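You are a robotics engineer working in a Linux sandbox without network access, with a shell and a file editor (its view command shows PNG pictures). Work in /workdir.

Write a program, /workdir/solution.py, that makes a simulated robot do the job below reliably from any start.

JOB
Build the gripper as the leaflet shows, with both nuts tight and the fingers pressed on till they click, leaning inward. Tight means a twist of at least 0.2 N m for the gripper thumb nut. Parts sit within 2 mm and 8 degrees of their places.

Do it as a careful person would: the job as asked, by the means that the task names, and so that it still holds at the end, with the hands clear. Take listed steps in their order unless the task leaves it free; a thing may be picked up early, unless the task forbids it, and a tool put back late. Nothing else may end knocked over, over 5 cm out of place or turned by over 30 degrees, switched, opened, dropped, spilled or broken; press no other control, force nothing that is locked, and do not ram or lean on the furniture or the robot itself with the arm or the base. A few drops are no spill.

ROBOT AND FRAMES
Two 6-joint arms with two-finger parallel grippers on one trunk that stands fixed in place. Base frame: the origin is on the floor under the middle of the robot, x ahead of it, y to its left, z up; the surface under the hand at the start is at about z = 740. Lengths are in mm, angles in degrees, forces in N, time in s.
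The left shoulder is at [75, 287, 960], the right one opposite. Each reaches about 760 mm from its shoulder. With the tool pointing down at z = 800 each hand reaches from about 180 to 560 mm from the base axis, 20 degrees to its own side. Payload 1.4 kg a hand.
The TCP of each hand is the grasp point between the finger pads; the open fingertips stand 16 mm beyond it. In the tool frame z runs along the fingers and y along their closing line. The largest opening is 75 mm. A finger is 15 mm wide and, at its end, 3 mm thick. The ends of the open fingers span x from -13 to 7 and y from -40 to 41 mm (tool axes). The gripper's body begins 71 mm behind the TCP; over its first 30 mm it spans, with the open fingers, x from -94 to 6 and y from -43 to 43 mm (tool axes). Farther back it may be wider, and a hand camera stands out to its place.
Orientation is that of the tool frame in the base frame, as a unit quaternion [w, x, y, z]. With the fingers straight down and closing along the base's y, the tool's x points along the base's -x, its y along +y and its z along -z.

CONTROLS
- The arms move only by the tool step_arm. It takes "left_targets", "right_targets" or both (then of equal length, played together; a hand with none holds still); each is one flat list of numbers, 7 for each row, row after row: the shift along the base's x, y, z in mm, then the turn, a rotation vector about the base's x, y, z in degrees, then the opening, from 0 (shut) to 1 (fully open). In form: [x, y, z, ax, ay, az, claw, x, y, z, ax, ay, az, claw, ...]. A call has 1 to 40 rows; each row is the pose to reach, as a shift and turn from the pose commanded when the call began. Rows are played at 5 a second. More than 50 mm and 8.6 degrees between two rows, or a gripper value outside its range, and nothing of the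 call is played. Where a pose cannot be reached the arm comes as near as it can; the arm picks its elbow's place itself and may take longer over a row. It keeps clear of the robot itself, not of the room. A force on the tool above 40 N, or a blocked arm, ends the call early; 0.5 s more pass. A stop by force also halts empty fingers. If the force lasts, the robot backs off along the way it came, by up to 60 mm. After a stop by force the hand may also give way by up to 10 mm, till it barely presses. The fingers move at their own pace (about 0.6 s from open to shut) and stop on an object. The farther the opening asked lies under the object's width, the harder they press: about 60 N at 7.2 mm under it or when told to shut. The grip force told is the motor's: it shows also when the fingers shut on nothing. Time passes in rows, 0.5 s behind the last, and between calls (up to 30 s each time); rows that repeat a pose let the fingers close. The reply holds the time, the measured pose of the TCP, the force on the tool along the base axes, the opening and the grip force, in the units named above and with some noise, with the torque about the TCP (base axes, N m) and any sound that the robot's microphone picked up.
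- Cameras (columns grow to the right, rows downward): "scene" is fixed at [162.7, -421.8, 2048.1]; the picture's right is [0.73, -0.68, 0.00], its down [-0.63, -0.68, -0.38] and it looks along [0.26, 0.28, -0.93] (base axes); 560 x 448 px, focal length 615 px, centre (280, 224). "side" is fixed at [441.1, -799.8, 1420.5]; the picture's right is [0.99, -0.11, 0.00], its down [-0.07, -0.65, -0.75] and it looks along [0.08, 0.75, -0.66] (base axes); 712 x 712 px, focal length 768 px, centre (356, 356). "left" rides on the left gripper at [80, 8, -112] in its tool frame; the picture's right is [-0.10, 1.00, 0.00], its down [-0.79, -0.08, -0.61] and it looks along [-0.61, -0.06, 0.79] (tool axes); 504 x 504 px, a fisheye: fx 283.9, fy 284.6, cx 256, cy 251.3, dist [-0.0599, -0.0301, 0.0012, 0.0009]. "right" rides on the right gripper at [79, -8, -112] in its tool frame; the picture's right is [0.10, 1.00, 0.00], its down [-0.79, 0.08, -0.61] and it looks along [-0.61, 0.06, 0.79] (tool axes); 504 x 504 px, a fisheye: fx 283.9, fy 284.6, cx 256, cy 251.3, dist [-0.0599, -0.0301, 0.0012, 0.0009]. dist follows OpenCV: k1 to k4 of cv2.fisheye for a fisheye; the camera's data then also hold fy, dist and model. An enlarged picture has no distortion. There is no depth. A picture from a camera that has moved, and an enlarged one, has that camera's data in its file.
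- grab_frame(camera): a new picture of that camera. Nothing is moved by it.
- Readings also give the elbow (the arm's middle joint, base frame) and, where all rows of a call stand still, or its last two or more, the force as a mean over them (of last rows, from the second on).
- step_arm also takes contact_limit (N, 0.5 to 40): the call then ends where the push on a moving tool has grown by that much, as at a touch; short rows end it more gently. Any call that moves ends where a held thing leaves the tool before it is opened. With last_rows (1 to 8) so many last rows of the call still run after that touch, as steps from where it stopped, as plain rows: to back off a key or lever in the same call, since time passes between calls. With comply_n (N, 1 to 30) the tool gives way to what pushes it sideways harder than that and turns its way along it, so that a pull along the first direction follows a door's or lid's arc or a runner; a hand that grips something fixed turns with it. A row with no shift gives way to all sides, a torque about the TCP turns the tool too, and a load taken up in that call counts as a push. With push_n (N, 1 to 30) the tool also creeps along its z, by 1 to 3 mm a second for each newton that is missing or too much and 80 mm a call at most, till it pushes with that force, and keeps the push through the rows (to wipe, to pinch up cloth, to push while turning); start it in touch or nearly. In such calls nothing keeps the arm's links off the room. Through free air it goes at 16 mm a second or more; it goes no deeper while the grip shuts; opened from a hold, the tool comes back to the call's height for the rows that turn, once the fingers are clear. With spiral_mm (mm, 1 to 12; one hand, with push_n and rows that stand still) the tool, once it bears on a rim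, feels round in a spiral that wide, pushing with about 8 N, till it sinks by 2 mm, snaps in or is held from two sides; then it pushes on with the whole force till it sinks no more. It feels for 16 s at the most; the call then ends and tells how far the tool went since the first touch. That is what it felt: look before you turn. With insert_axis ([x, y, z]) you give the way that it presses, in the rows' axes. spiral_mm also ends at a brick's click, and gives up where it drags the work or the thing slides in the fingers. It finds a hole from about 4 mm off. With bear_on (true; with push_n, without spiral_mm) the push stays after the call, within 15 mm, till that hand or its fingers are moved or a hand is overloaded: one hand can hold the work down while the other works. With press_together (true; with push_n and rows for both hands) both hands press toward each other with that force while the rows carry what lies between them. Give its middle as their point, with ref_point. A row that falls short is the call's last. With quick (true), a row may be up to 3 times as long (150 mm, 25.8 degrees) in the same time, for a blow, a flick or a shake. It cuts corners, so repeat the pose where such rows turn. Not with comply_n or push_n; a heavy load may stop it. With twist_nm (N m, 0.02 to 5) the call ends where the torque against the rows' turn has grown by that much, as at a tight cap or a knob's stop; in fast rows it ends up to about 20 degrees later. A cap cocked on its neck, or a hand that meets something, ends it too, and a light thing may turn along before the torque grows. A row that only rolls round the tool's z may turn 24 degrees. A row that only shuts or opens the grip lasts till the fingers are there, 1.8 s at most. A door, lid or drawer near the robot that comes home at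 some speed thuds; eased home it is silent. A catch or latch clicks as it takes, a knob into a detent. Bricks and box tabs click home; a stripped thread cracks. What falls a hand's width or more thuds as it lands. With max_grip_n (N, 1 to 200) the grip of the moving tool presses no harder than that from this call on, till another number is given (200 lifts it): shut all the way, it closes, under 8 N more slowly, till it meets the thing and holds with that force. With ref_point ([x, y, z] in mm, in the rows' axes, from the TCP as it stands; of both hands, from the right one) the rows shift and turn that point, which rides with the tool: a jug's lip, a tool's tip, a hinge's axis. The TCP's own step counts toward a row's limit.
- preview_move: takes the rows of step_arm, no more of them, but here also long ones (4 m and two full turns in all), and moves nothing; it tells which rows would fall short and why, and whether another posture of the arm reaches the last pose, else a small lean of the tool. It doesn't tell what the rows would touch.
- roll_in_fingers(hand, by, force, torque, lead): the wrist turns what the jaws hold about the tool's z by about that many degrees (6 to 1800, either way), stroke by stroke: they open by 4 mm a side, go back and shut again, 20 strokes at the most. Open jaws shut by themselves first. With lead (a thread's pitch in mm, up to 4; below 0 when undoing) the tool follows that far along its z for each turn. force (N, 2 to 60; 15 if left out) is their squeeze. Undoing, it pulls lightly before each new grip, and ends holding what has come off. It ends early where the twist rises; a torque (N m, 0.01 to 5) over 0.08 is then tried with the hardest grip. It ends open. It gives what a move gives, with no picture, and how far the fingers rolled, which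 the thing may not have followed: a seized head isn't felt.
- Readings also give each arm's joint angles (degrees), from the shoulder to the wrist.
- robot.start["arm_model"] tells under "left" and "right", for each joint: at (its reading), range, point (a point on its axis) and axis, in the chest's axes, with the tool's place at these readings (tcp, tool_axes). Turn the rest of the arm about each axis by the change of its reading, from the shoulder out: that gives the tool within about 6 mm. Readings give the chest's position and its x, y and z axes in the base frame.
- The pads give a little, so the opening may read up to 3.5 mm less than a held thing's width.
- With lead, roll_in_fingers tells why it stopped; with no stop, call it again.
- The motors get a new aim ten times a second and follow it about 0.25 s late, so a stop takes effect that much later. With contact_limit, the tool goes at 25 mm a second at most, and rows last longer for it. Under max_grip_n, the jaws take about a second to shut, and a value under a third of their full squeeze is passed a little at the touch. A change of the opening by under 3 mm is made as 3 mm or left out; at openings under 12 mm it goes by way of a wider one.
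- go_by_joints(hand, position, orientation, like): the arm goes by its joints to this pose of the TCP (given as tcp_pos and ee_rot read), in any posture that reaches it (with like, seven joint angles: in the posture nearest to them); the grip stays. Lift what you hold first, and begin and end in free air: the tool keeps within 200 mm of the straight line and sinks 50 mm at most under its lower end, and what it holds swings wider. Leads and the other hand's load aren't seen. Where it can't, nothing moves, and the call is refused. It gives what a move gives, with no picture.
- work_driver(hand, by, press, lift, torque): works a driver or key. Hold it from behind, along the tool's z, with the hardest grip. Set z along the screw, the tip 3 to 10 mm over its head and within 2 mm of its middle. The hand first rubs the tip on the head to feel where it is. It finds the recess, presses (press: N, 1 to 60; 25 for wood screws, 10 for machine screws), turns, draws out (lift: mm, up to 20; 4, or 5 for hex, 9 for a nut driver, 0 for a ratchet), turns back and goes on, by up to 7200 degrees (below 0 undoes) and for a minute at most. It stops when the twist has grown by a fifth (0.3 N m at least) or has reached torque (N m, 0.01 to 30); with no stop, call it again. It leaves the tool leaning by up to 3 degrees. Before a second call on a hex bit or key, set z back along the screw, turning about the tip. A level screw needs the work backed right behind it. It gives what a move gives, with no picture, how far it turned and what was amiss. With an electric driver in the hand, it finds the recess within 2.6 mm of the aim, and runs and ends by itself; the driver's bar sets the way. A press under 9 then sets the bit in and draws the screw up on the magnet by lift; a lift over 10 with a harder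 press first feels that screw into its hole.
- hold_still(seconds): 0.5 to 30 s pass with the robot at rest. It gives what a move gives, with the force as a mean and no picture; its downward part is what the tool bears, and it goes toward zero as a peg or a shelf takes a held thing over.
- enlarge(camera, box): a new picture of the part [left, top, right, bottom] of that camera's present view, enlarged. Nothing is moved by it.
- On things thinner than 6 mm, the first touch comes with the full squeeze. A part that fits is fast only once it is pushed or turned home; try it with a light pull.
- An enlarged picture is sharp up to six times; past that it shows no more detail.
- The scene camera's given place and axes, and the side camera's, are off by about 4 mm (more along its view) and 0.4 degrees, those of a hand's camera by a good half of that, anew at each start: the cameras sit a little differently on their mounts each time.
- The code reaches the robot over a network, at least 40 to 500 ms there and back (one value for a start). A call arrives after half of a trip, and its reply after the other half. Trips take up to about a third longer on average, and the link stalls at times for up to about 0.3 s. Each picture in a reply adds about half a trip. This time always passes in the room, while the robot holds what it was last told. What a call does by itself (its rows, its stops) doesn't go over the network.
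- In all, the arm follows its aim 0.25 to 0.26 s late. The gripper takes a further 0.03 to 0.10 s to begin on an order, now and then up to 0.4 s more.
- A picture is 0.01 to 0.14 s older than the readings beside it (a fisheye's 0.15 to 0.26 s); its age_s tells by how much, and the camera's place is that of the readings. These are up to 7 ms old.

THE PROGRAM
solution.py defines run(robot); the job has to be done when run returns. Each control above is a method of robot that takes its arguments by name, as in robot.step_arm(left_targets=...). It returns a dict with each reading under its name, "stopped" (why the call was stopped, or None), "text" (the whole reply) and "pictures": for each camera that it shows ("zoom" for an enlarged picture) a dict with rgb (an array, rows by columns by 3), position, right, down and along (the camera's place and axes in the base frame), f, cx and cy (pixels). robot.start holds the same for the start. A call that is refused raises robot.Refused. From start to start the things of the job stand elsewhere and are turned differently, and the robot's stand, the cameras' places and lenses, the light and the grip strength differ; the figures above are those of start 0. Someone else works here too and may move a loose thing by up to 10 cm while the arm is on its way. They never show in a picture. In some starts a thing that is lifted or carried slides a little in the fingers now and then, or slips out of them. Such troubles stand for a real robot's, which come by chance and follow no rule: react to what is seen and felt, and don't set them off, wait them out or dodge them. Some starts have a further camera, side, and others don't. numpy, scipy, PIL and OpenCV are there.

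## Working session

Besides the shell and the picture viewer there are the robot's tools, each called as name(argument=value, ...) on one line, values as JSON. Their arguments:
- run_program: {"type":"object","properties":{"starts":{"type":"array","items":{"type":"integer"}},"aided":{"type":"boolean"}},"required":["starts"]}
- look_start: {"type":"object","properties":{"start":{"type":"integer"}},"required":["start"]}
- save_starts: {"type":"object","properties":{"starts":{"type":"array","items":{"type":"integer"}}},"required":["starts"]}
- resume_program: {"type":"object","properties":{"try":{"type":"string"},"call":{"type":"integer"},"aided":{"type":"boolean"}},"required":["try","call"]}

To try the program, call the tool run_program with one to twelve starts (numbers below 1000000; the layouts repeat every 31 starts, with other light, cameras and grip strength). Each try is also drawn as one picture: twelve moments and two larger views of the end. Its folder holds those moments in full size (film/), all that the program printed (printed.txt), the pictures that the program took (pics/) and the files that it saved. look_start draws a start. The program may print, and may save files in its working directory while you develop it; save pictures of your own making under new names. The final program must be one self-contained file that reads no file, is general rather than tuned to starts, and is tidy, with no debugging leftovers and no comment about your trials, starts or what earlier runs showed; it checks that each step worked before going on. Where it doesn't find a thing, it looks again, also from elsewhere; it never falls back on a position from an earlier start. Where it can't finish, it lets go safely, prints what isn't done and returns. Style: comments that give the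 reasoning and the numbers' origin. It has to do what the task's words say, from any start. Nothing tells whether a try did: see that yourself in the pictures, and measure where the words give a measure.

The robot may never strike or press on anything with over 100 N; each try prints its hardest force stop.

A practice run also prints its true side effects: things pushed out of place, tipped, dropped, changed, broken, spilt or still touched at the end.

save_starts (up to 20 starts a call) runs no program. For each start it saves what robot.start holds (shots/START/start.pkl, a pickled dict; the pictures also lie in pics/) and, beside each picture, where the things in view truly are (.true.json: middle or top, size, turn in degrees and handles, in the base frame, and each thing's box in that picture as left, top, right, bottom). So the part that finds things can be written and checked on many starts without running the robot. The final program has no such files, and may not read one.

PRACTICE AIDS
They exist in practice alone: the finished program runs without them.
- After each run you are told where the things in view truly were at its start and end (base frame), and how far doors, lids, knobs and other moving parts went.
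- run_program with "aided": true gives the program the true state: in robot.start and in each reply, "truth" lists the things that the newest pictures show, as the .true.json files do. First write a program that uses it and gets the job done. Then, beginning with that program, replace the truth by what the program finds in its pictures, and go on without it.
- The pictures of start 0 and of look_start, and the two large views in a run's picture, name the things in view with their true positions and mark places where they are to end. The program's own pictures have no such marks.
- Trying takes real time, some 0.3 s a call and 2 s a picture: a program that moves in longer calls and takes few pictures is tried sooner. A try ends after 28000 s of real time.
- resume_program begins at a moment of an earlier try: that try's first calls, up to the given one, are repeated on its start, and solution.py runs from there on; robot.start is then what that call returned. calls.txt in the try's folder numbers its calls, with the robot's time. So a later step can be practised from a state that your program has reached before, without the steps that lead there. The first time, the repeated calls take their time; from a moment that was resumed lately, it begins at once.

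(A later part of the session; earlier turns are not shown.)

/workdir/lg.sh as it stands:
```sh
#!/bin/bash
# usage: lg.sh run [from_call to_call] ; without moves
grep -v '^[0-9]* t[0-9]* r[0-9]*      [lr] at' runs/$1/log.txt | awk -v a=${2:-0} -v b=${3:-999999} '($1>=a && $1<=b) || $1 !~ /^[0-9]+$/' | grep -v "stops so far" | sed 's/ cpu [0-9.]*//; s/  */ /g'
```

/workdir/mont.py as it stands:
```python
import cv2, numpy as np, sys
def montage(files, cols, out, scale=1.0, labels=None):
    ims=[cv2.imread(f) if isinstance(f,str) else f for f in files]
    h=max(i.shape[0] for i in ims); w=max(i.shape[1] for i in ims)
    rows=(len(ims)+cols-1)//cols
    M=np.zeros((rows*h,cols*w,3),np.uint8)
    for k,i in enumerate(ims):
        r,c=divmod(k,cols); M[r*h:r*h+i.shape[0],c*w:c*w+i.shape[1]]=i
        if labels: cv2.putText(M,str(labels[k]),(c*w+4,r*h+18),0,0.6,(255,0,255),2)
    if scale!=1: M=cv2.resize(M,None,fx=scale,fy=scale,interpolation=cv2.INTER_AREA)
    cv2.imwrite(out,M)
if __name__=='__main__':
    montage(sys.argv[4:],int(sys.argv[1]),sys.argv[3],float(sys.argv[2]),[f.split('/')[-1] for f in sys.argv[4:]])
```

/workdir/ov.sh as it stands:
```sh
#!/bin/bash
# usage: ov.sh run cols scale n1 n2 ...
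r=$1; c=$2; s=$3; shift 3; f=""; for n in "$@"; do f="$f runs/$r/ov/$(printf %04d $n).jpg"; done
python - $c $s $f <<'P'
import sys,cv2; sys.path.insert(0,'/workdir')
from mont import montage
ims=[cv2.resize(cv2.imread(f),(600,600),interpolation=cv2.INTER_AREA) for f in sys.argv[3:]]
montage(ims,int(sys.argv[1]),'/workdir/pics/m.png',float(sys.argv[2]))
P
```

```bash
cd /workdir; cat src/d_parts.py src/h_grasp.py src/i_scene.py
```

```text
from c_view import *
# ---------------------------------------------------------------------------------------------
# The kit. Sizes in mm, measured by fitting these shapes to enlarged pictures of the parts.
# Each frame has z up as the part is built in, with its origin in the part's underside.
# ---------------------------------------------------------------------------------------------
STUD_X = 66.0
TOOTH_PITCH = np.pi * 1.5      # module 1.5: the pinion has 16 teeth and is 27 mm across


def plate(height, holes):
    """The guide frame and the cover share the body's outline and its two stud holes."""
    for_studs = [cylinder(x, 0, 8.8, 0, height) for x in (-STUD_X, STUD_X)]
    return Shape([box(-76, 76, -29, 29, 0, height, 4, 0.3)], holes + for_studs, pitch=3)


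def slider():
    """Its origin lies under the post; the rack runs toward -x."""
    teeth = [Prism([[x - 1.7, 13.87], [x - 0.5, 10.5], [x + 0.5, 10.5], [x + 1.7, 13.87]], 0, 10)
             for x in -9.55 - TOOTH_PITCH * np.arange(9)]
    return Shape([box(-7, 7, -8, 13.87, 0, 10), box(-51, 7, 13.87, 22, 0, 10),
                  box(-6.6, 6.6, -7, 7, 10, 17.8, 0.8, 0.8),
                  box(-5.4, 5.4, -6, 6, 17.8, 30.8, 1, 1)] + teeth, pitch=1.5)


def pinion():
    tooth = [[9.6, -1.55], [13.4, -0.52], [13.4, 0.52], [9.6, 1.55]]
    teeth = [Prism(tooth, 0, 10, frame=level(0, 0, 0, 22.5 * k)) for k in range(16)]
    return Shape([cylinder(0, 0, 20.25, 0, 10)] + teeth, [cylinder(0, 0, 6.3, 0, 10)], pitch=2.5)


def finger():
    """Its origin lies under the socket; it leans toward -x."""
    on_edge = pose(turn=np.c_[X, Z, -Y])
    bend = [[-9, 20], [9, 20], [-2, 36], [-14, 36], [-14, 30]]
    return Shape([box(-9, 9, -10, 10, 0, 20, 0.4, 0.3), Prism(bend, -10, 10, 0, 0.3, on_edge),
                  box(-11, -5, -7, 7, 36, 57, 1, 1)], [box(-5.8, 5.8, -6.4, 6.4, 0, 14)],
                 [box(-9, 9, -10, 10, 14.1, 14.11)], pitch=1.5)


def tip():
    """A groove runs round under its top."""
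    return Shape([box(-6.55, 6.55, -10.5, 10.5, 0, 26, 1.6, 1.6)], [box(-3.3, 3.3, -7.3, 7.3, 0, 22)],
                 [box(-6.55, 6.55, -10.5, 10.5, 22.8, 22.81, 1.6)], pitch=1.5)


SHAPES = {
    "body": Shape([box(-76, 76, -29, 29, 8, 40, 4, 0.3), cylinder(0, 0, 83.8, 0.3, 7.3, 0.8)]
                  + [cylinder(x, 0, 7.85, 40, 88.3, 1.6) for x in (-STUD_X, STUD_X)],
                  [box(-30.4, 10.4, -10.4, 10.4, 16, 40)], pitch=3),
    "servo": Shape([box(-20, 20, -10, 10, 0, 35.7, 1, 1), cylinder(10, 0, 5.8, 35.7, 52, 1.5)],
                   seams=[box(-20.1, 20.1, -10.1, 10.1, 12.3, 24.2, 1)]),
    "spacer": Shape([cylinder(0, 0, 16, 0, 12, 0.5)], [cylinder(0, 0, 8.8, 0, 12)]),
    "frame": plate(16.5, [box(-41, 41, -22.4, 22.4, 6, 16.5), cylinder(0, 0, 9, 0, 6)]),
    "pinion": pinion(),
    "slider": slider(),
    "cover": plate(5.8, [box(x, x + 29.6, -7.5, 7.5, 0, 5.8) for x in (-41.6, 12)]),
    "nut": Shape([cylinder(0, 0, 25.3, 4, 14), cylinder(0, 0, 14, 0, 4)],
                 [cylinder(0, 0, 9.6, 9, 14)]),
    "finger": finger(),
    "tip": tip(),
    "tray": Shape([box(-120, 120, -125, 125, 0, 12, 10, 1)],
                  [box(-117, 117, -122, 122, 4, 12, 8)], pitch=6),
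}

# The robot's hand in its tool frame, measured the same way.
MOST_OPENING = 75.0
JAW_END = 16.0       # the jaws end this far beyond the TCP
PAD_X = -1.0         # the middle of their ends


def jaw(side, sections, **options):
    """Sections are (z, back x, front x, thickness); the pad lies in y = 0."""
    rings = [[[x, side * y, z] for x in (back, front) for y in (0, thick)]
             for z, back, front, thick in sections]
    return Shape([Solid(a + b) for a, b in zip(rings, rings[1:])], **options)


def jaw_stress(points):
    """Only the short edge at its end tells how far out a jaw is; the pad's front edge hardly shows."""
    x, y, z = points.T
    return np.where(x < 5.3, 1, np.where(z > JAW_END - 0.1, 8, np.abs(y) > 0.1))


JAW_SECTIONS = [(JAW_END, -5.9, 5.4, 2.85), (-11.2, -29.1, 5.55, 7.55), (-50, -51.7, 6.2, 23.1)]
JAWS = {side: jaw(side, JAW_SECTIONS) for side in (-1, 1)}
JAW_OUTLINES = {side: jaw(side, JAW_SECTIONS, pitch=1, stress=jaw_stress) for side in (-1, 1)}
JAW_ROOTS = {side: jaw(side, [(-44, -48, 7, 21), (-58, -94, 7, 25), (-71, -94, 7, 25)], pitch=12)
             for side in (-1, 1)}
PALM = Shape([box(-94, 8, -50, 50, -105, -62), box(-94, -10, -34, 34, -200, -105)], pitch=12)
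CAMERA_ARM = Shape([box(70, 104, -24, 24, -137, -102), box(-10, 70, -12, 12, -138, -112)], pitch=12)


def hand_shapes(tool, opening):
    """The hand as a list of (shape, pose)."""
    jaws = [(shapes[side], tool @ pose(Y * side * opening / 2))
            for shapes in (JAWS, JAW_ROOTS) for side in (-1, 1)]
    return jaws + [(PALM, tool), (CAMERA_ARM, tool)]


from g_arm import *
# ---------------------------------------------------------------------------------------------
# How each part can be held, how it can lie, and which of its poses look and fit alike
# ---------------------------------------------------------------------------------------------
MAT_Z = 740.0
LEANS = (0, 4, -4, 7, -7, 10, -10)


def turns(count, flip=False):
    about_z = [level(0, 0, 0, 360 * k / count) for k in range(count)]
    return about_z + [p @ pose(Z * flip, rot(X * 180)) for p in about_z if flip]


class Kind:
    """A kind of part. Each hold is (point between two faces, closing axis, width, depths that the
    jaws' ends may reach beyond that point, leans of the closing axis, cost). force is the grip in N,
    tilt the most that the tool may be off the upright when the part is built in. The lesser holds
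    are off its middle or weak, and only serve to move it."""

    def __init__(self, name, alike, weight_at, force, tilt, holds, lesser=(), mass=0.0):
        self.name, self.shape, self.alike, self.mass = name, SHAPES[name], np.array(alike), mass
        self.weight_at, self.force, self.tilt = np.array(weight_at, float), force, tilt
        self.holds, self.firm = holds + list(lesser), len(holds)
        self.is_round = len(alike) >= 16
        self._grasps = self._rests = None

    @property
    def grasps(self):
        """Tool poses in the part's frame, with their widths, costs, pinched points, firmness, and
        for each the two grasps that come 10 degrees further round (itself where there is none)."""
        if self._grasps is None:
            found, numbers = [], {}
            for hold, (point, axis, width, depths, leans, cost) in enumerate(self.holds):
                first = -Z if abs(axis @ Z) < 0.5 else X
                for side, depth, lean, step in product((1, -1), depths, leans, range(36)):
                    along = rot(axis * 10 * step) @ first
                    turn = np.c_[np.cross(side * axis, along), side * axis, along]
                    straight = pose(point - turn @ [PAD_X, 0, JAW_END - depth], turn)
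                    # With a lean, the higher jaw still has to reach that depth.
                    deeper = width / 2 * abs(np.tan(np.radians(lean)))
                    tool = turned(straight, turn[:, 0] * lean, np.array(point, float))
                    tool = shifted(tool, tool[:3, 2] * deeper)
                    if clearance(hand_shapes(straight, width + 7), [(self.shape, np.eye(4))], 2) >= 1.5:
                        numbers[hold, side, depth, lean, step] = len(found)
                        found.append((tool, width, cost + abs(lean) / 2 + depths.index(depth),
                                      (point, axis), hold < self.firm))
            beside = [[numbers.get((*key[:4], (key[4] + by) % 36), number) for by in (-1, 1)]
                      for key, number in numbers.items()]
            self._grasps = [np.array(column, float) for column in zip(*found)] + [np.array(beside)]
        return self._grasps

    @property
    def rests(self):
        """The poses in which it lies still on z = 0, with its weight over the origin; upright first."""
        if self._rests is None:
            corners, self._rests = self.shape.corners, []
            downs = [-Z, Z] + ([X] if self.is_round else list(Solid(corners).normals))
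            for down in downs:
                lie = Rotation.align_vectors([-Z], [down])[0].as_matrix()
                points = (corners - self.weight_at) @ lie.T
                foot = points[points[:, 2] < points[:, 2].min() + 0.05, :2]
                rolls = self.is_round and down is X
                if not rolls and (np.linalg.matrix_rank(foot - foot[0], 0.1) < 2
                                  or ConvexHull(foot).equations[:, 2].max() > 0.12 * points[:, 2].min()):
                    continue
                known = [(rest @ self.alike)[:, 2, :3] for rest in self._rests]
                if not any((ups @ lie[2]).max() > 0.999 for ups in known):
                    self._rests.append(pose(-lie @ self.weight_at - Z * points[:, 2].min(), lie))
        return self._rests


BETWEEN_TEETH = rot(Z * 11.25) @ Y
KINDS = {kind.name: kind for kind in (
    Kind("body", turns(1), (0, 0, 22), 60, 35,
         [((0, 0, 26), Y, 58, (9, 5), LEANS, 0)], mass=0.85),
    Kind("servo", turns(1), (0, 0, 18), 30, 20,
         [((0, 0, 31), Y, 20, (3.5,), (0,), 0), ((0, 0, 31), X, 40, (3.5,), (0,), 3)],
         [((0, 0, 19), Y, 20, (5,), (0,), 2), ((0, 0, 19), X, 40, (5,), (0,), 3)]),
    Kind("spacer", turns(24, 12), (0, 0, 6), 25, 20,
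         [((0, 0, 6), Y, 16, (3.5, 2), (0,), 0)]),
    Kind("frame", turns(2), (0, 0, 7), 40, 20,
         [((0, 0, 10), Y, 58, (6, 2), LEANS, 0)],
         [((0, y, 13), Y, 6.6, (4.5,), LEANS, 2) for y in (-25.7, 25.7)]),
    Kind("pinion", turns(16, 10), (0, 0, 5), 25, 20,
         [((0, 0, 5), BETWEEN_TEETH, 26.5, (2.5, 1), (0,), 0)]),
    Kind("slider", turns(1), (-13, 10, 8), 30, 20,
         [((0, 0, 25), Y, 12, (4.5,), (0,), 0), ((0, 0, 25), X, 10.8, (4.5,), (0,), 0)],
         [((0, 7, 5), Y, 30, (2.5,), (0,), 4), ((-22, 18, 5), Z, 10, (2,), (0,), 4)]),
    Kind("cover", turns(2), (0, 0, 2.9), 40, 10,
         [((0, 0, 2.9), Y, 58, (1.6,), LEANS[:3], 0)],
         [((0, 0, 2.9), Y, 58, (1.6,), LEANS[3:], 0)]
         + [((x, y, 2.9), Y, 21.5, (4, 1.6), LEANS, 2) for x in (-26.8, 26.8) for y in (-18.25, 18.25)]),
    Kind("nut", turns(24), (0, 0, 8), 30, 1,
         [((0, 0, 9), Y, 25.3, (4.5,), (0,), 0)]),
    Kind("finger", turns(1), (-3, 0, 22), 50, 20,
         [((-5, 0, 28), Y, 20, (8,), (0,), 0)],
         [((-8, 0, 47), X, 6, (8, 4.5), (0,), 1), ((0, 0, 10), X, 18, (5,), (0,), 3)]),
    Kind("tip", turns(2), (0, 0, 14), 40, 20,
         [((0, 0, 16), Y, 21, (8, 4), (0,), 0), ((0, 0, 16), X, 13, (8, 4), (0,), 3)]),
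)}
from h_grasp import *
# ---------------------------------------------------------------------------------------------
# The things on the table, and how they are measured with a camera
# ---------------------------------------------------------------------------------------------
KIT = {"body": 1, "servo": 1, "spacer": 2, "frame": 1, "pinion": 1, "slider": 2, "cover": 1, "nut": 2,
       "finger": 2, "tip": 2}
TRAY_FLOOR = 4.0
RIM = Shape([box(-120, 120, -125, 125, 0, 12)], [box(-116, 116, -121, 121, -1, 13)], pitch=4)
# In the right tray the cover lies on two rails, 8 mm over the floor.
RAILS_Y, RAILS_HIGH = 72.0, 8.0
RAILS = Shape([box(x - 3, x + 3, RAILS_Y - 27, RAILS_Y + 27, 4, 4 + RAILS_HIGH) for x in (-50, 50)], pitch=4)
# Room kept free round the leaflet, which leans back 30 degrees behind the trays, and the robot's stand.
KEEP_OUT = [(Shape([Solid([[x, y, z] for x, z in ((688, 740), (900, 740), (900, 1105))
                           for y in (-600, 600)])], pitch=60), np.eye(4)),
            (Shape([box(-100, STAND_X, -600, 600, 700, STAND_Z)], pitch=60), np.eye(4))]
WALL = Shape([box(0, 900, 0, 50, 0, 600)], pitch=60)


class NotSeen(Trouble):
    pass


class Thing(Frame):
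    """A part or a tray. Its parent is None (it lies loose), an arm, or the body it is built into."""

    def __init__(self, belief, name):
        super().__init__(belief, None, np.eye(4), np.eye(6))
        self.name, self.shape, self.kind = name, SHAPES[name], KINDS.get(name)
        self.is_lost = True
        # Blur and shading shift its outline by some 0.2 mm, alike in picture after picture. So it
        # looks nearer or farther than it is by a share, which is an unknown too.
        self.swell_doubt = doubts(0.2 / self.shape.half.mean())
        self.swell = belief.add(self.swell_doubt)

    def hand_over(self, *arguments):
        super().hand_over(*arguments)
        self.belief.fade(self.swell, 0.6, (1 - 0.6 ** 2) * self.swell_doubt)

    def sliding(self, mm, degrees):
        """The doubt of a thing that lies flat: it may be shifted and turned, but not tipped."""
        is_spinning = self.kind and self.kind.is_round and self.name != "pinion"
        axes = carried(pose(turn=self.pose[:3, :3].T))
        doubt = axes @ doubts(mm, mm, 0.05, 0.05, 0.05, degrees) @ axes.T
        return doubt * np.outer(*[[1, 1, 1, 1, 1, 0.001 if is_spinning else 1]] * 2) + 1e-6 * np.eye(6)

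    def lay(self, place, mm, degrees):
        self.put(None, place, np.eye(6))
        self.put(None, place, self.sliding(mm, degrees))
        self.is_lost = False

    def lose(self):
        self.put(None, self.pose, np.eye(6))
        self.is_lost = True

    def distrust(self):
        """A loose thing is to be looked for anew; one that is built in can't have gone far."""
        if self.parent is None:
            self.lose()


class Scene:
    def __init__(self, robot):
        self.robot, self.belief = robot, Belief()
        self.arms = [Arm(robot, hand, self.belief) for hand in ("left", "right")]
        self.arms[0].other, self.arms[1].other = self.arms[::-1]
        self.onlookers = [Onlooker(robot, name, self.belief)
                          for name in ("scene", "side") if name in robot.start["pictures"]]
        self.trays, self.fixtures = [Thing(self.belief, "tray") for _ in range(2)], list(KEEP_OUT)
        self.kit = [Thing(self.belief, name) for name, count in KIT.items() for _ in range(count)]
        self.body, self.seats = self.kit[0], {}

    @property
    def things(self):
        """The parts whose places are known."""
        return [thing for thing in self.kit if not thing.is_lost]

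    @property
    def lost(self):
        return [thing for thing in self.kit if thing.is_lost]

    def children(self, parent):
        return [thing for thing in self.things if thing.parent is parent]

    def shapes_of(self, thing, place):
        """A thing and what is built into it as a list of (shape, pose), were it at that place."""
        return [(thing.shape, place)] + [(t.shape, place @ t.local) for t in self.children(thing)]

    def floor(self, point, name=None):
        """The height of what a loose thing lies on there."""
        if name == "cover" and norm(apply(inv(self.trays[1].pose), point)[:2] - [0, RAILS_Y]) < 30:
            return MAT_Z + TRAY_FLOOR + RAILS_HIGH
        for tray in self.trays:
            if np.all(np.abs(apply(inv(tray.pose), point)[:2]) < tray.shape.half[:2]):
                return MAT_Z + TRAY_FLOOR
        return MAT_Z

    def obstacles(self, *but):
        things = [thing for thing in self.kit if not thing.is_lost or thing is self.body]
        return ([(thing.shape, thing.pose) for thing in things if thing not in but]
                + [(RIM, tray.pose) for tray in self.trays] + [(RAILS, self.trays[1].pose)] + self.fixtures)

    def relation(self, camera, thing):
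        """The pose in which the thing's middle seems to lie in the camera's frame, and its rates."""
        at = thing.pose @ pose(thing.shape.middle)
        where, rates = inv(camera.pose) @ at, thing.rates(at) - camera.rates(at)
        rates[:3, thing.swell] = (where[:3, 3] @ where[:3, :3])[:, None]
        return shifted(where, where[:3, 3] * self.belief.mean[thing.swell]), rates

    def measure(self, camera, pictures, thing, company=(), stray=None, least=0.3, loose=0.0):
        """Fits a thing, with others that keep their places to it within loose mm, and learns from
        that. stray is the doubt of a jump that it may have made. Returns the fit, or None."""
        where, rates = self.relation(camera, thing)
        to_middle = inv(thing.pose @ pose(thing.shape.middle))
        parts = [(t.shape, to_middle @ t.pose) for t in (thing, *company)]
        screens = [(t.shape, t.pose) for t in self.things if t is not thing and t not in company]
        arm = camera.parent
        if arm:
            # Squeezed pads give, so the jaws then stand wider apart than they read.
            screens += hand_shapes(arm.pose, arm.width + 3 * bool(arm.held_width))[:-1]
        screens = [(shape, where @ to_middle @ place) for shape, place in screens]
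        # The shapes are true to about 0.12 mm, which a small thing turns into much doubt about its
        # distance and its angles.
        error = 0.12 + loose
        size = max(norm(apply(place, shape.middle)) + shape.radius for shape, place in parts)
        view = unit(inv(where)[:3, 3])
        noise = block_diag(error ** 2 * (np.eye(3) + np.outer(view, view) * (norm(where[:3, 3]) / size / 2) ** 2),
                           np.degrees(error / size) ** 2 * np.eye(3))
        doubt = rates @ self.belief.cov @ rates.T + noise
        fit = locate(pictures, where, parts, screens, doubt, np.zeros(3))
        jumped = False
        if stray is not None:
            wider = doubt + rates[:, thing.span] @ stray @ rates[:, thing.span].T
            other = locate(pictures, where, parts, screens, wider, np.zeros(3))
            jumped = other.quality > fit.quality + 0.03 + 3 / max(other.count, 1)
            fit = other if jumped else fit
        if fit.quality < least or fit.count < 12:
            return None
        if jumped:
            thing.blur(stray)
        self.belief.learn(lambda: self.relation(camera, thing), noise, fit)
        return fit

    def calibrate_mount(self, arm):
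        """Finds how the hand's camera sits, from the ends of the open jaws in its pictures."""
        ends = Frame(self.belief, arm, pose(JAW_POINT), 1e-9 * np.eye(6))
        ends.shape, ends.swell = Shape([box(-1, 1, -1, 1, -1, 1)]), self.belief.add(doubts(0.001))
        jaws = [(shape, pose(Y * side * arm.width / 2 - JAW_POINT)) for side, shape in JAW_OUTLINES.items()]
        pictures = [arm.zoom(apply(arm.pose, [[0, side * arm.width / 2, z] for z in (0, 20)])) for side in (-1, 1)]
        where, rates = self.relation(arm.camera, ends)
        noise = doubts(0.1, 0.1, 0.15, 0.3, 0.3, 0.3)
        doubt = rates @ self.belief.cov @ rates.T + noise
        # One jaw alone tells little of the distance, so the search begins at several.
        fits = [locate(pictures, shifted(where, mm * unit(where[:3, 3])), jaws, [], doubt, np.zeros(3))
                for mm in (-8, -4, 0, 4, 8)]
        fit = max(fits, key=lambda fit: fit.quality)
        note("MOUNT", arm.hand, [round(f.quality, 2) for f in fits], gap(np.eye(4), inv(where) @ fit.where))
        arm.is_calibrated = fit.quality > 0.62
        if arm.is_calibrated:
            self.belief.learn(lambda: self.relation(arm.camera, ends), noise, fit)


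def note(*words):
    pass
```

```bash
cd /workdir; ./lg.sh 030_start996 560 790 | cut -c1-170; ls runs/030_start996; cat runs/030_start996/printed.txt | tail -40
```

```text
587 t527 r841 m123 frame +0 held q 0.70 n 331 d [0.01 0.21 0.21 2.13 -0.08 -0.06] sd [0.08 0.14 0.21] sw -0.7%
587 t527 r841 m124 body +3 q 0.61 n 50 d [0.35 1.19 -0.89 -0.10 0.07 -0.33] sd [0.14 0.16 0.24] sw -0.2%
587 t527 r841 touched frame [0.01 0.15 2.80 2.83 -0.10 -0.17]
594 t532 r847 m125 body +4 q 0.68 n 322 d [-0.18 0.91 -0.13 0.16 0.03 0.01] sd [0.16 0.17 0.22] sw -0.2%
595 t532 r848 m126 frame +0 q 0.70 n 317 d [0.11 -0.04 0.03 0.51 -0.10 -0.15] sd [0.12 0.15 0.27] sw -0.5%
595 t532 r848 BUILT frame True [0.10 0.01 0.01 0.47 -0.08 -0.15] False
595 t532 r848 CHECKPOINT 595 step 5 pinion 1
595 t532 r849 PLAN pinion left cost 1.10 width 26.50 goal 3 tilt 0.00 0.50
597 t538 r854 m127 pinion +0 q 0.65 n 222 d [0.35 -0.56 0.19 -0.02 -0.03 -0.06] sd [0.12 0.28 0.55] sw -0.1%
602 t541 r858 m128 pinion +0 q 0.58 n 219 d [-0.36 -0.04 -0.08 0.05 0.03 -0.02] sd [0.11 0.24 0.40] sw -0.1%
613 t551 r869 m129 pinion +0 held q 0.63 n 205 d [0.04 -0.67 0.64 0.19 -0.05 -0.08] sd [0.10 0.36 0.57] sw -0.6%
613 t551 r869 CHECKPOINT 613 held pinion
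615 t556 r875 m130 body +4 q 0.73 n 371 d [0.74 1.24 -0.06 0.10 -0.09 0.07] sd [0.18 0.21 0.25] sw -0.2%
616 t556 r876 m131 pinion +0 held q 0.66 n 204 d [0.04 -0.01 0.04 0.02 -0.05 -0.03] sd [0.25 0.11 0.41] sw -0.8%
623 t562 r885 m132 pinion +0 held q 0.70 n 203 d [0.02 -0.00 0.01 0.01 -0.09 0.01] sd [0.21 0.09 0.34] sw -0.7%
623 t562 r885 m133 body +4 q 0.66 n 278 d [-0.04 0.24 0.74 0.11 0.00 -0.04] sd [0.20 0.19 0.21] sw -0.2%
623 t562 r885 m134 servo +0 NONE d [0.00 0.00 0.00 0.00 0.00 0.00] sd [0.35 0.28 0.53] sw -0.7%
629 t566 r892 m135 pinion +0 held q 0.70 n 205 d [0.03 -0.00 0.01 -0.05 -0.13 -0.01] sd [0.19 0.08 0.30] sw -0.7%
629 t566 r892 m136 body +4 q 0.67 n 272 d [-0.09 0.07 0.47 0.05 -0.00 -0.04] sd [0.17 0.16 0.19] sw -0.2%
629 t566 r892 m137 servo +0 NONE d [0.00 0.00 0.00 0.00 0.00 0.00] sd [0.33 0.26 0.50] sw -0.8%
646 t579 r912 m138 pinion +0 held q 0.69 n 189 d [0.06 -0.01 0.07 -0.08 -0.30 0.01] sd [0.27 0.11 0.43] sw -0.7%
646 t579 r912 m139 body +4 q 0.67 n 280 d [-0.55 -0.11 0.16 0.02 -0.01 -0.26] sd [0.20 0.20 0.19] sw -0.2%
646 t579 r912 m140 servo +0 q 0.74 n 12 d [0.18 -0.57 0.21 0.21 0.05 -0.03] sd [0.30 0.17 0.43] sw -1.0%
646 t579 r912 touched pinion [0.28 -0.23 -1.31 -0.28 -0.52 -0.03]
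653 t584 r919 m141 body +5 q 0.69 n 419 d [-0.02 0.76 0.31 0.09 0.02 0.08] sd [0.17 0.17 0.23] sw -0.2%
654 t584 r920 m142 pinion +0 q 0.73 n 198 d [-0.11 -0.35 -0.00 0.10 -0.11 0.24] sd [0.37 0.17 0.71] sw 0.1%
654 t584 r920 BUILT pinion True [-0.05 -0.18 0.02 0.11 -0.11 0.24] False
654 t584 r920 CHECKPOINT 654 step 6 slider 1
654 t584 r920 PLAN slider left cost 0.06 width 12.00 goal 0 tilt 0.01 0.31
656 t590 r926 m143 slider +0 q 0.55 n 448 d [0.16 -0.42 -0.01 -0.02 -0.06 0.04] sd [0.12 0.22 0.37] sw -0.2%
661 t594 r930 m144 slider +0 q 0.54 n 412 d [0.34 0.01 0.27 -0.01 -0.11 0.00] sd [0.12 0.18 0.27] sw -0.2%
676 t606 r945 m145 slider +0 held q 0.63 n 142 d [0.06 -0.06 0.17 0.43 0.23 0.07] sd [0.14 0.25 0.42] sw -0.4%
676 t606 r945 CHECKPOINT 676 held slider
678 t615 r959 m146 body +5 q 0.70 n 337 d [0.37 0.79 -0.29 0.16 -0.02 0.11] sd [0.19 0.19 0.25] sw -0.2%
679 t615 r960 m147 slider +0 held q 0.63 n 141 d [-0.04 0.01 0.02 -0.00 0.02 -0.04] sd [0.10 0.18 0.31] sw -0.3%
686 t621 r970 m148 slider +0 held q 0.64 n 140 d [-0.02 0.01 -0.01 0.03 -0.00 -0.06] sd [0.09 0.16 0.26] sw -0.3%
686 t621 r970 m149 body +5 q 0.70 n 140 d [0.31 0.35 0.14 0.09 0.05 0.11] sd [0.19 0.21 0.22] sw -0.2%
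686 t621 r970 m150 frame +0 q 0.75 n 139 d [0.19 -0.10 0.09 0.22 0.12 0.10] sd [0.11 0.14 0.19] sw -0.4%
692 t625 r977 m151 slider +0 held q 0.61 n 149 d [-0.01 -0.00 -0.04 0.12 0.05 -0.06] sd [0.08 0.14 0.23] sw -0.3%
692 t625 r977 m152 body +5 q 0.71 n 142 d [-0.41 0.19 -0.06 0.07 0.09 -0.06] sd [0.16 0.17 0.19] sw -0.2%
692 t625 r977 m153 frame +0 q 0.76 n 133 d [-0.21 -0.06 0.01 0.07 0.13 -0.04] sd [0.10 0.12 0.15] sw -0.4%
702 t633 r991 m154 slider +0 held q 0.63 n 141 d [0.01 0.07 0.11 -0.03 -0.08 -0.00] sd [0.12 0.22 0.37] sw -0.3%
702 t633 r991 m155 body +5 q 0.69 n 148 d [0.10 0.23 -0.10 0.06 0.02 -0.13] sd [0.19 0.21 0.18] sw -0.2%
702 t633 r991 m156 frame +0 q 0.76 n 121 d [0.04 -0.04 -0.12 0.02 -0.10 0.07] sd [0.11 0.13 0.14] sw -0.4%
702 t633 r991 touched slider [0.37 0.11 9.58 -0.48 -0.42 -0.21]
711 t639 r1005 m157 slider +0 held q 0.64 n 141 d [-0.02 -0.00 0.03 -0.08 -0.01 -0.03] sd [0.12 0.23 0.39] sw -0.3%
711 t639 r1006 m158 body +5 q 0.65 n 145 d [-0.06 -0.15 0.02 0.02 -0.04 -0.04] sd [0.19 0.21 0.17] sw -0.2%
711 t639 r1006 m159 frame +0 q 0.75 n 122 d [-0.07 -0.11 -0.03 -0.00 -0.25 0.04] sd [0.11 0.13 0.13] sw -0.4%
711 t639 r1006 touched slider [0.24 0.34 9.59 -0.54 -0.11 -0.14]
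721 t647 r1022 m160 slider +0 held q 0.62 n 141 d [-0.03 -0.07 -0.13 0.14 -0.02 -0.06] sd [0.12 0.23 0.39] sw -0.3%
721 t647 r1022 m161 body +5 q 0.66 n 155 d [-0.03 0.64 -0.09 0.08 0.00 -0.11] sd [0.19 0.21 0.17] sw -0.2%
721 t647 r1022 m162 frame +0 q 0.75 n 120 d [0.00 0.09 -0.07 0.02 -0.16 0.04] sd [0.11 0.12 0.13] sw -0.3%
721 t647 r1022 touched slider [0.21 0.70 9.39 -0.32 0.10 0.17]
735 t657 r1047 m163 slider +0 held q 0.63 n 141 d [-0.02 -0.01 0.12 -0.15 0.05 0.00] sd [0.12 0.23 0.39] sw -0.3%
735 t657 r1047 m164 body +5 q 0.63 n 144 d [-0.20 -0.62 0.10 -0.02 -0.01 -0.05] sd [0.19 0.21 0.17] sw -0.2%
735 t657 r1047 m165 frame +0 q 0.74 n 118 d [-0.09 -0.19 0.05 -0.03 -0.33 0.02] sd [0.11 0.13 0.13] sw -0.3%
735 t657 r1047 touched slider [0.01 0.16 9.43 -0.23 0.08 0.05]
745 t664 r1061 m166 slider +0 held q 0.63 n 141 d [-0.07 -0.06 0.07 -0.32 0.05 -0.14] sd [0.12 0.23 0.39] sw -0.3%
745 t664 r1061 m167 body +5 q 0.72 n 148 d [0.47 0.38 -0.04 0.03 0.04 0.06] sd [0.19 0.21 0.16] sw -0.2%
745 t664 r1061 m168 frame +0 q 0.75 n 121 d [0.18 0.03 -0.07 -0.00 -0.11 0.03] sd [0.11 0.12 0.13] sw -0.3%
745 t664 r1061 touched slider [0.87 -0.07 9.33 -0.71 0.22 -0.55]
760 t676 r1080 m169 slider +0 held q 0.62 n 141 d [0.04 0.03 0.07 -0.00 -0.08 0.09] sd [0.12 0.23 0.39] sw -0.3%
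760 t676 r1080 m170 body +5 q 0.65 n 147 d [-0.49 -0.39 0.02 -0.02 0.00 -0.18] sd [0.19 0.21 0.18] sw -0.2%
760 t676 r1080 m171 frame +0 q 0.76 n 117 d [-0.09 -0.16 0.00 -0.03 -0.24 0.03] sd [0.11 0.13 0.13] sw -0.3%
760 t676 r1080 touched slider [-0.30 0.21 9.34 -0.13 -0.12 0.98]
774 t686 r1099 m172 slider +0 held q 0.63 n 141 d [-0.03 -0.02 0.10 -0.25 0.03 -0.05] sd [0.12 0.23 0.39] sw -0.3%
774 t686 r1099 m173 body +5 q 0.70 n 150 d [0.27 0.76 -0.09 0.07 0.07 0.06] sd [0.19 0.21 0.18] sw -0.2%
774 t686 r1099 m174 frame +0 q 0.77 n 120 d [0.15 0.10 -0.01 0.00 -0.04 0.02] sd [0.11 0.12 0.13] sw -0.3%
774 t686 r1099 touched slider [0.52 0.61 9.48 -0.57 0.45 0.02]
788 t697 r1119 m175 slider +0 held q 0.62 n 141 d [-0.03 -0.02 0.07 -0.15 0.00 -0.05] sd [0.12 0.22 0.39] sw -0.3%
788 t697 r1119 m176 body +5 q 0.69 n 140 d [-0.33 -0.24 0.03 0.01 0.05 0.04] sd [0.20 0.21 0.18] sw -0.2%
788 t697 r1119 m177 frame +0 q 0.77 n 116 d [-0.02 -0.14 0.03 -0.02 -0.10 0.02] sd [0.11 0.13 0.13] sw -0.3%
788 t697 r1119 touched slider [0.26 -0.05 9.56 -0.29 -0.27 0.43]
calls.txt
ck
film
film.png
joints.txt
log.txt
ov
pics
printed.txt
solution.py
something is in the left hand's way
the slider doesn't go in
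the slider doesn't go in
the slider doesn't go in
the cover doesn't go in
the cover doesn't go in
the cover doesn't go in
the cover doesn't go in
the cover doesn't go in
the cover doesn't go in
Not done: cover 1, nut 1, nut 2, finger 1, finger 2, tip 1, tip 2, centring the sliders
calls 4969 real 7399 cpu 188
```

```bash
cd /workdir; ./ov.sh 030_start996 3 0.8 141 142 146 151 154 156; cat runs/030_start996/calls.txt | tail -5; cat v2.py
```

```text
4965 4020.8 s enlarge
4966 4020.9 s enlarge
4967 4021.0 s enlarge
4968 4021.1 s enlarge
4969 4022.6 s enlarge
import sys,cv2,picmap
from mont import montage
ims=[]
for a in sys.argv[3:]:
    if '_' in a: m=picmap.files(a); continue
    im=cv2.resize(cv2.imread(m[int(a)]),(900,900),interpolation=cv2.INTER_CUBIC); cv2.putText(im,a,(5,25),0,0.9,(0,255,255),2); ims.append(im)
montage(ims,int(sys.argv[1]),'pics/m.png',float(sys.argv[2]))
```

View /workdir/pics/m.png

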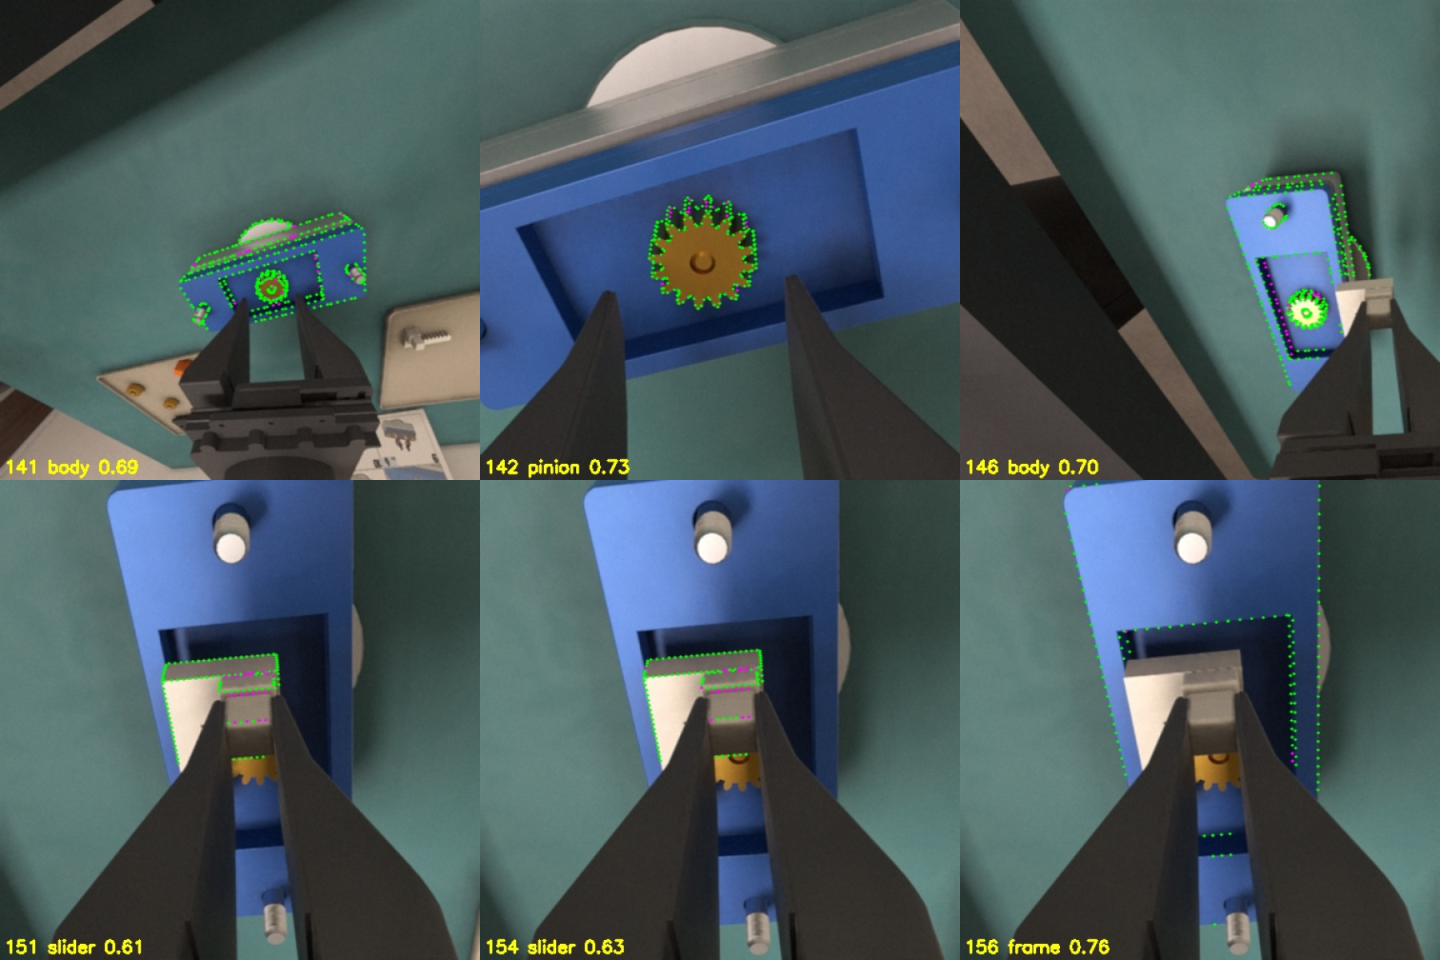

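```bash
cd /workdir; nproc; for r in runs/0{1,2,3}*; do [ -f $r/log.txt ] && echo $r $(grep -E '^[0-9]+ t[0-9]+ r[0-9]+' $r/log.txt | awk 'NR==1{a=$1} {c=$1;t=$2;r=$3} END{print a,c,t,r}'); done | tail -45; awk '$1%250==0 && $1!=p {print $1,$2,$3; p=$1}' runs/030_start996/log.txt | tr '\n' ';'
```

```text
2
runs/010_start0 0 155 t180 r129
runs/011_start0 155 450 t475 r342
runs/012_start0 450 510 t540 r280
runs/013_start0 450 780 t845 r369
runs/014_start0 780 837 t924 r418
runs/015_start0 2 112 t314 r143
runs/015_start11 0 0 t0 r0
runs/015_start5 0 0 t0 r0
runs/016_start0 780 827 t922 r94
runs/017_start0 780 829 t1057 r347
runs/018_start0 780 840 t913 r65
runs/019_start0 780 967 t1157 r324
runs/020_start0 0 365 t400 r322
runs/020_start11 0 1239 t1710 r1764
runs/020_start5 0 93 t103 r78
runs/021_start5 1 13 t3 r3
runs/022_start5 1 1206 t112 r143
runs/023_start0 0 8 t18 r11
runs/023_start11 0 1609 t1950 r2272
runs/023_start5 0 1721 t1807 r2096
runs/023_start8 0 2 t0 r2
runs/024_start1 1 33 t42 r50
runs/024_start107 1 33 t41 r52
runs/024_start150 1 33 t32 r42
runs/024_start2 1 33 t38 r49
runs/024_start215 1 33 t30 r44
runs/024_start23 1 33 t43 r53
runs/024_start267 1 33 t38 r46
runs/024_start306 1 33 t30 r46
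runs/024_start34 1 33 t45 r62
runs/024_start68 1 33 t35 r52
runs/025_start992 0 1898 t2258 r3803
runs/025_start993 0 2019 t2342 r4069
runs/025_start994 0 2051 t2052 r3812
runs/025_start995 0 2797 t2908 r4105
runs/026_start0 1 157 t143 r80
runs/027_start0 0 233 t277 r205
runs/028_start1002 0 1160 t1179 r1238
runs/028_start996 0 659 t614 r690
runs/029_start0 3 14 t8 r17
runs/029_start1002 3 14 t8 r15
runs/029_start993 3 14 t8 r15
runs/029_start996 3 14 t6 r13
runs/030_start1002 0 2325 t2468 r4225
runs/030_start996 0 4969 t4018 r7399
250 t233 r351;500 t461 r742;750 t669 r1067;1000 t858 r1436;1250 t1059 r1654;1500 t1257 r1905;1750 t1447 r2152;2000 t1649 r2381;2250 t1855 r2635;2500 t2081 r2970;2750 t2268 r3422;3000 t2473 r3873;3250 t2665 r4494;3500 t2868 r5008;3750 t3075 r5476;4000 t3264 r5829;4250 t3468 r6211;4500 t3655 r6634;4750 t3861 r7090;
```

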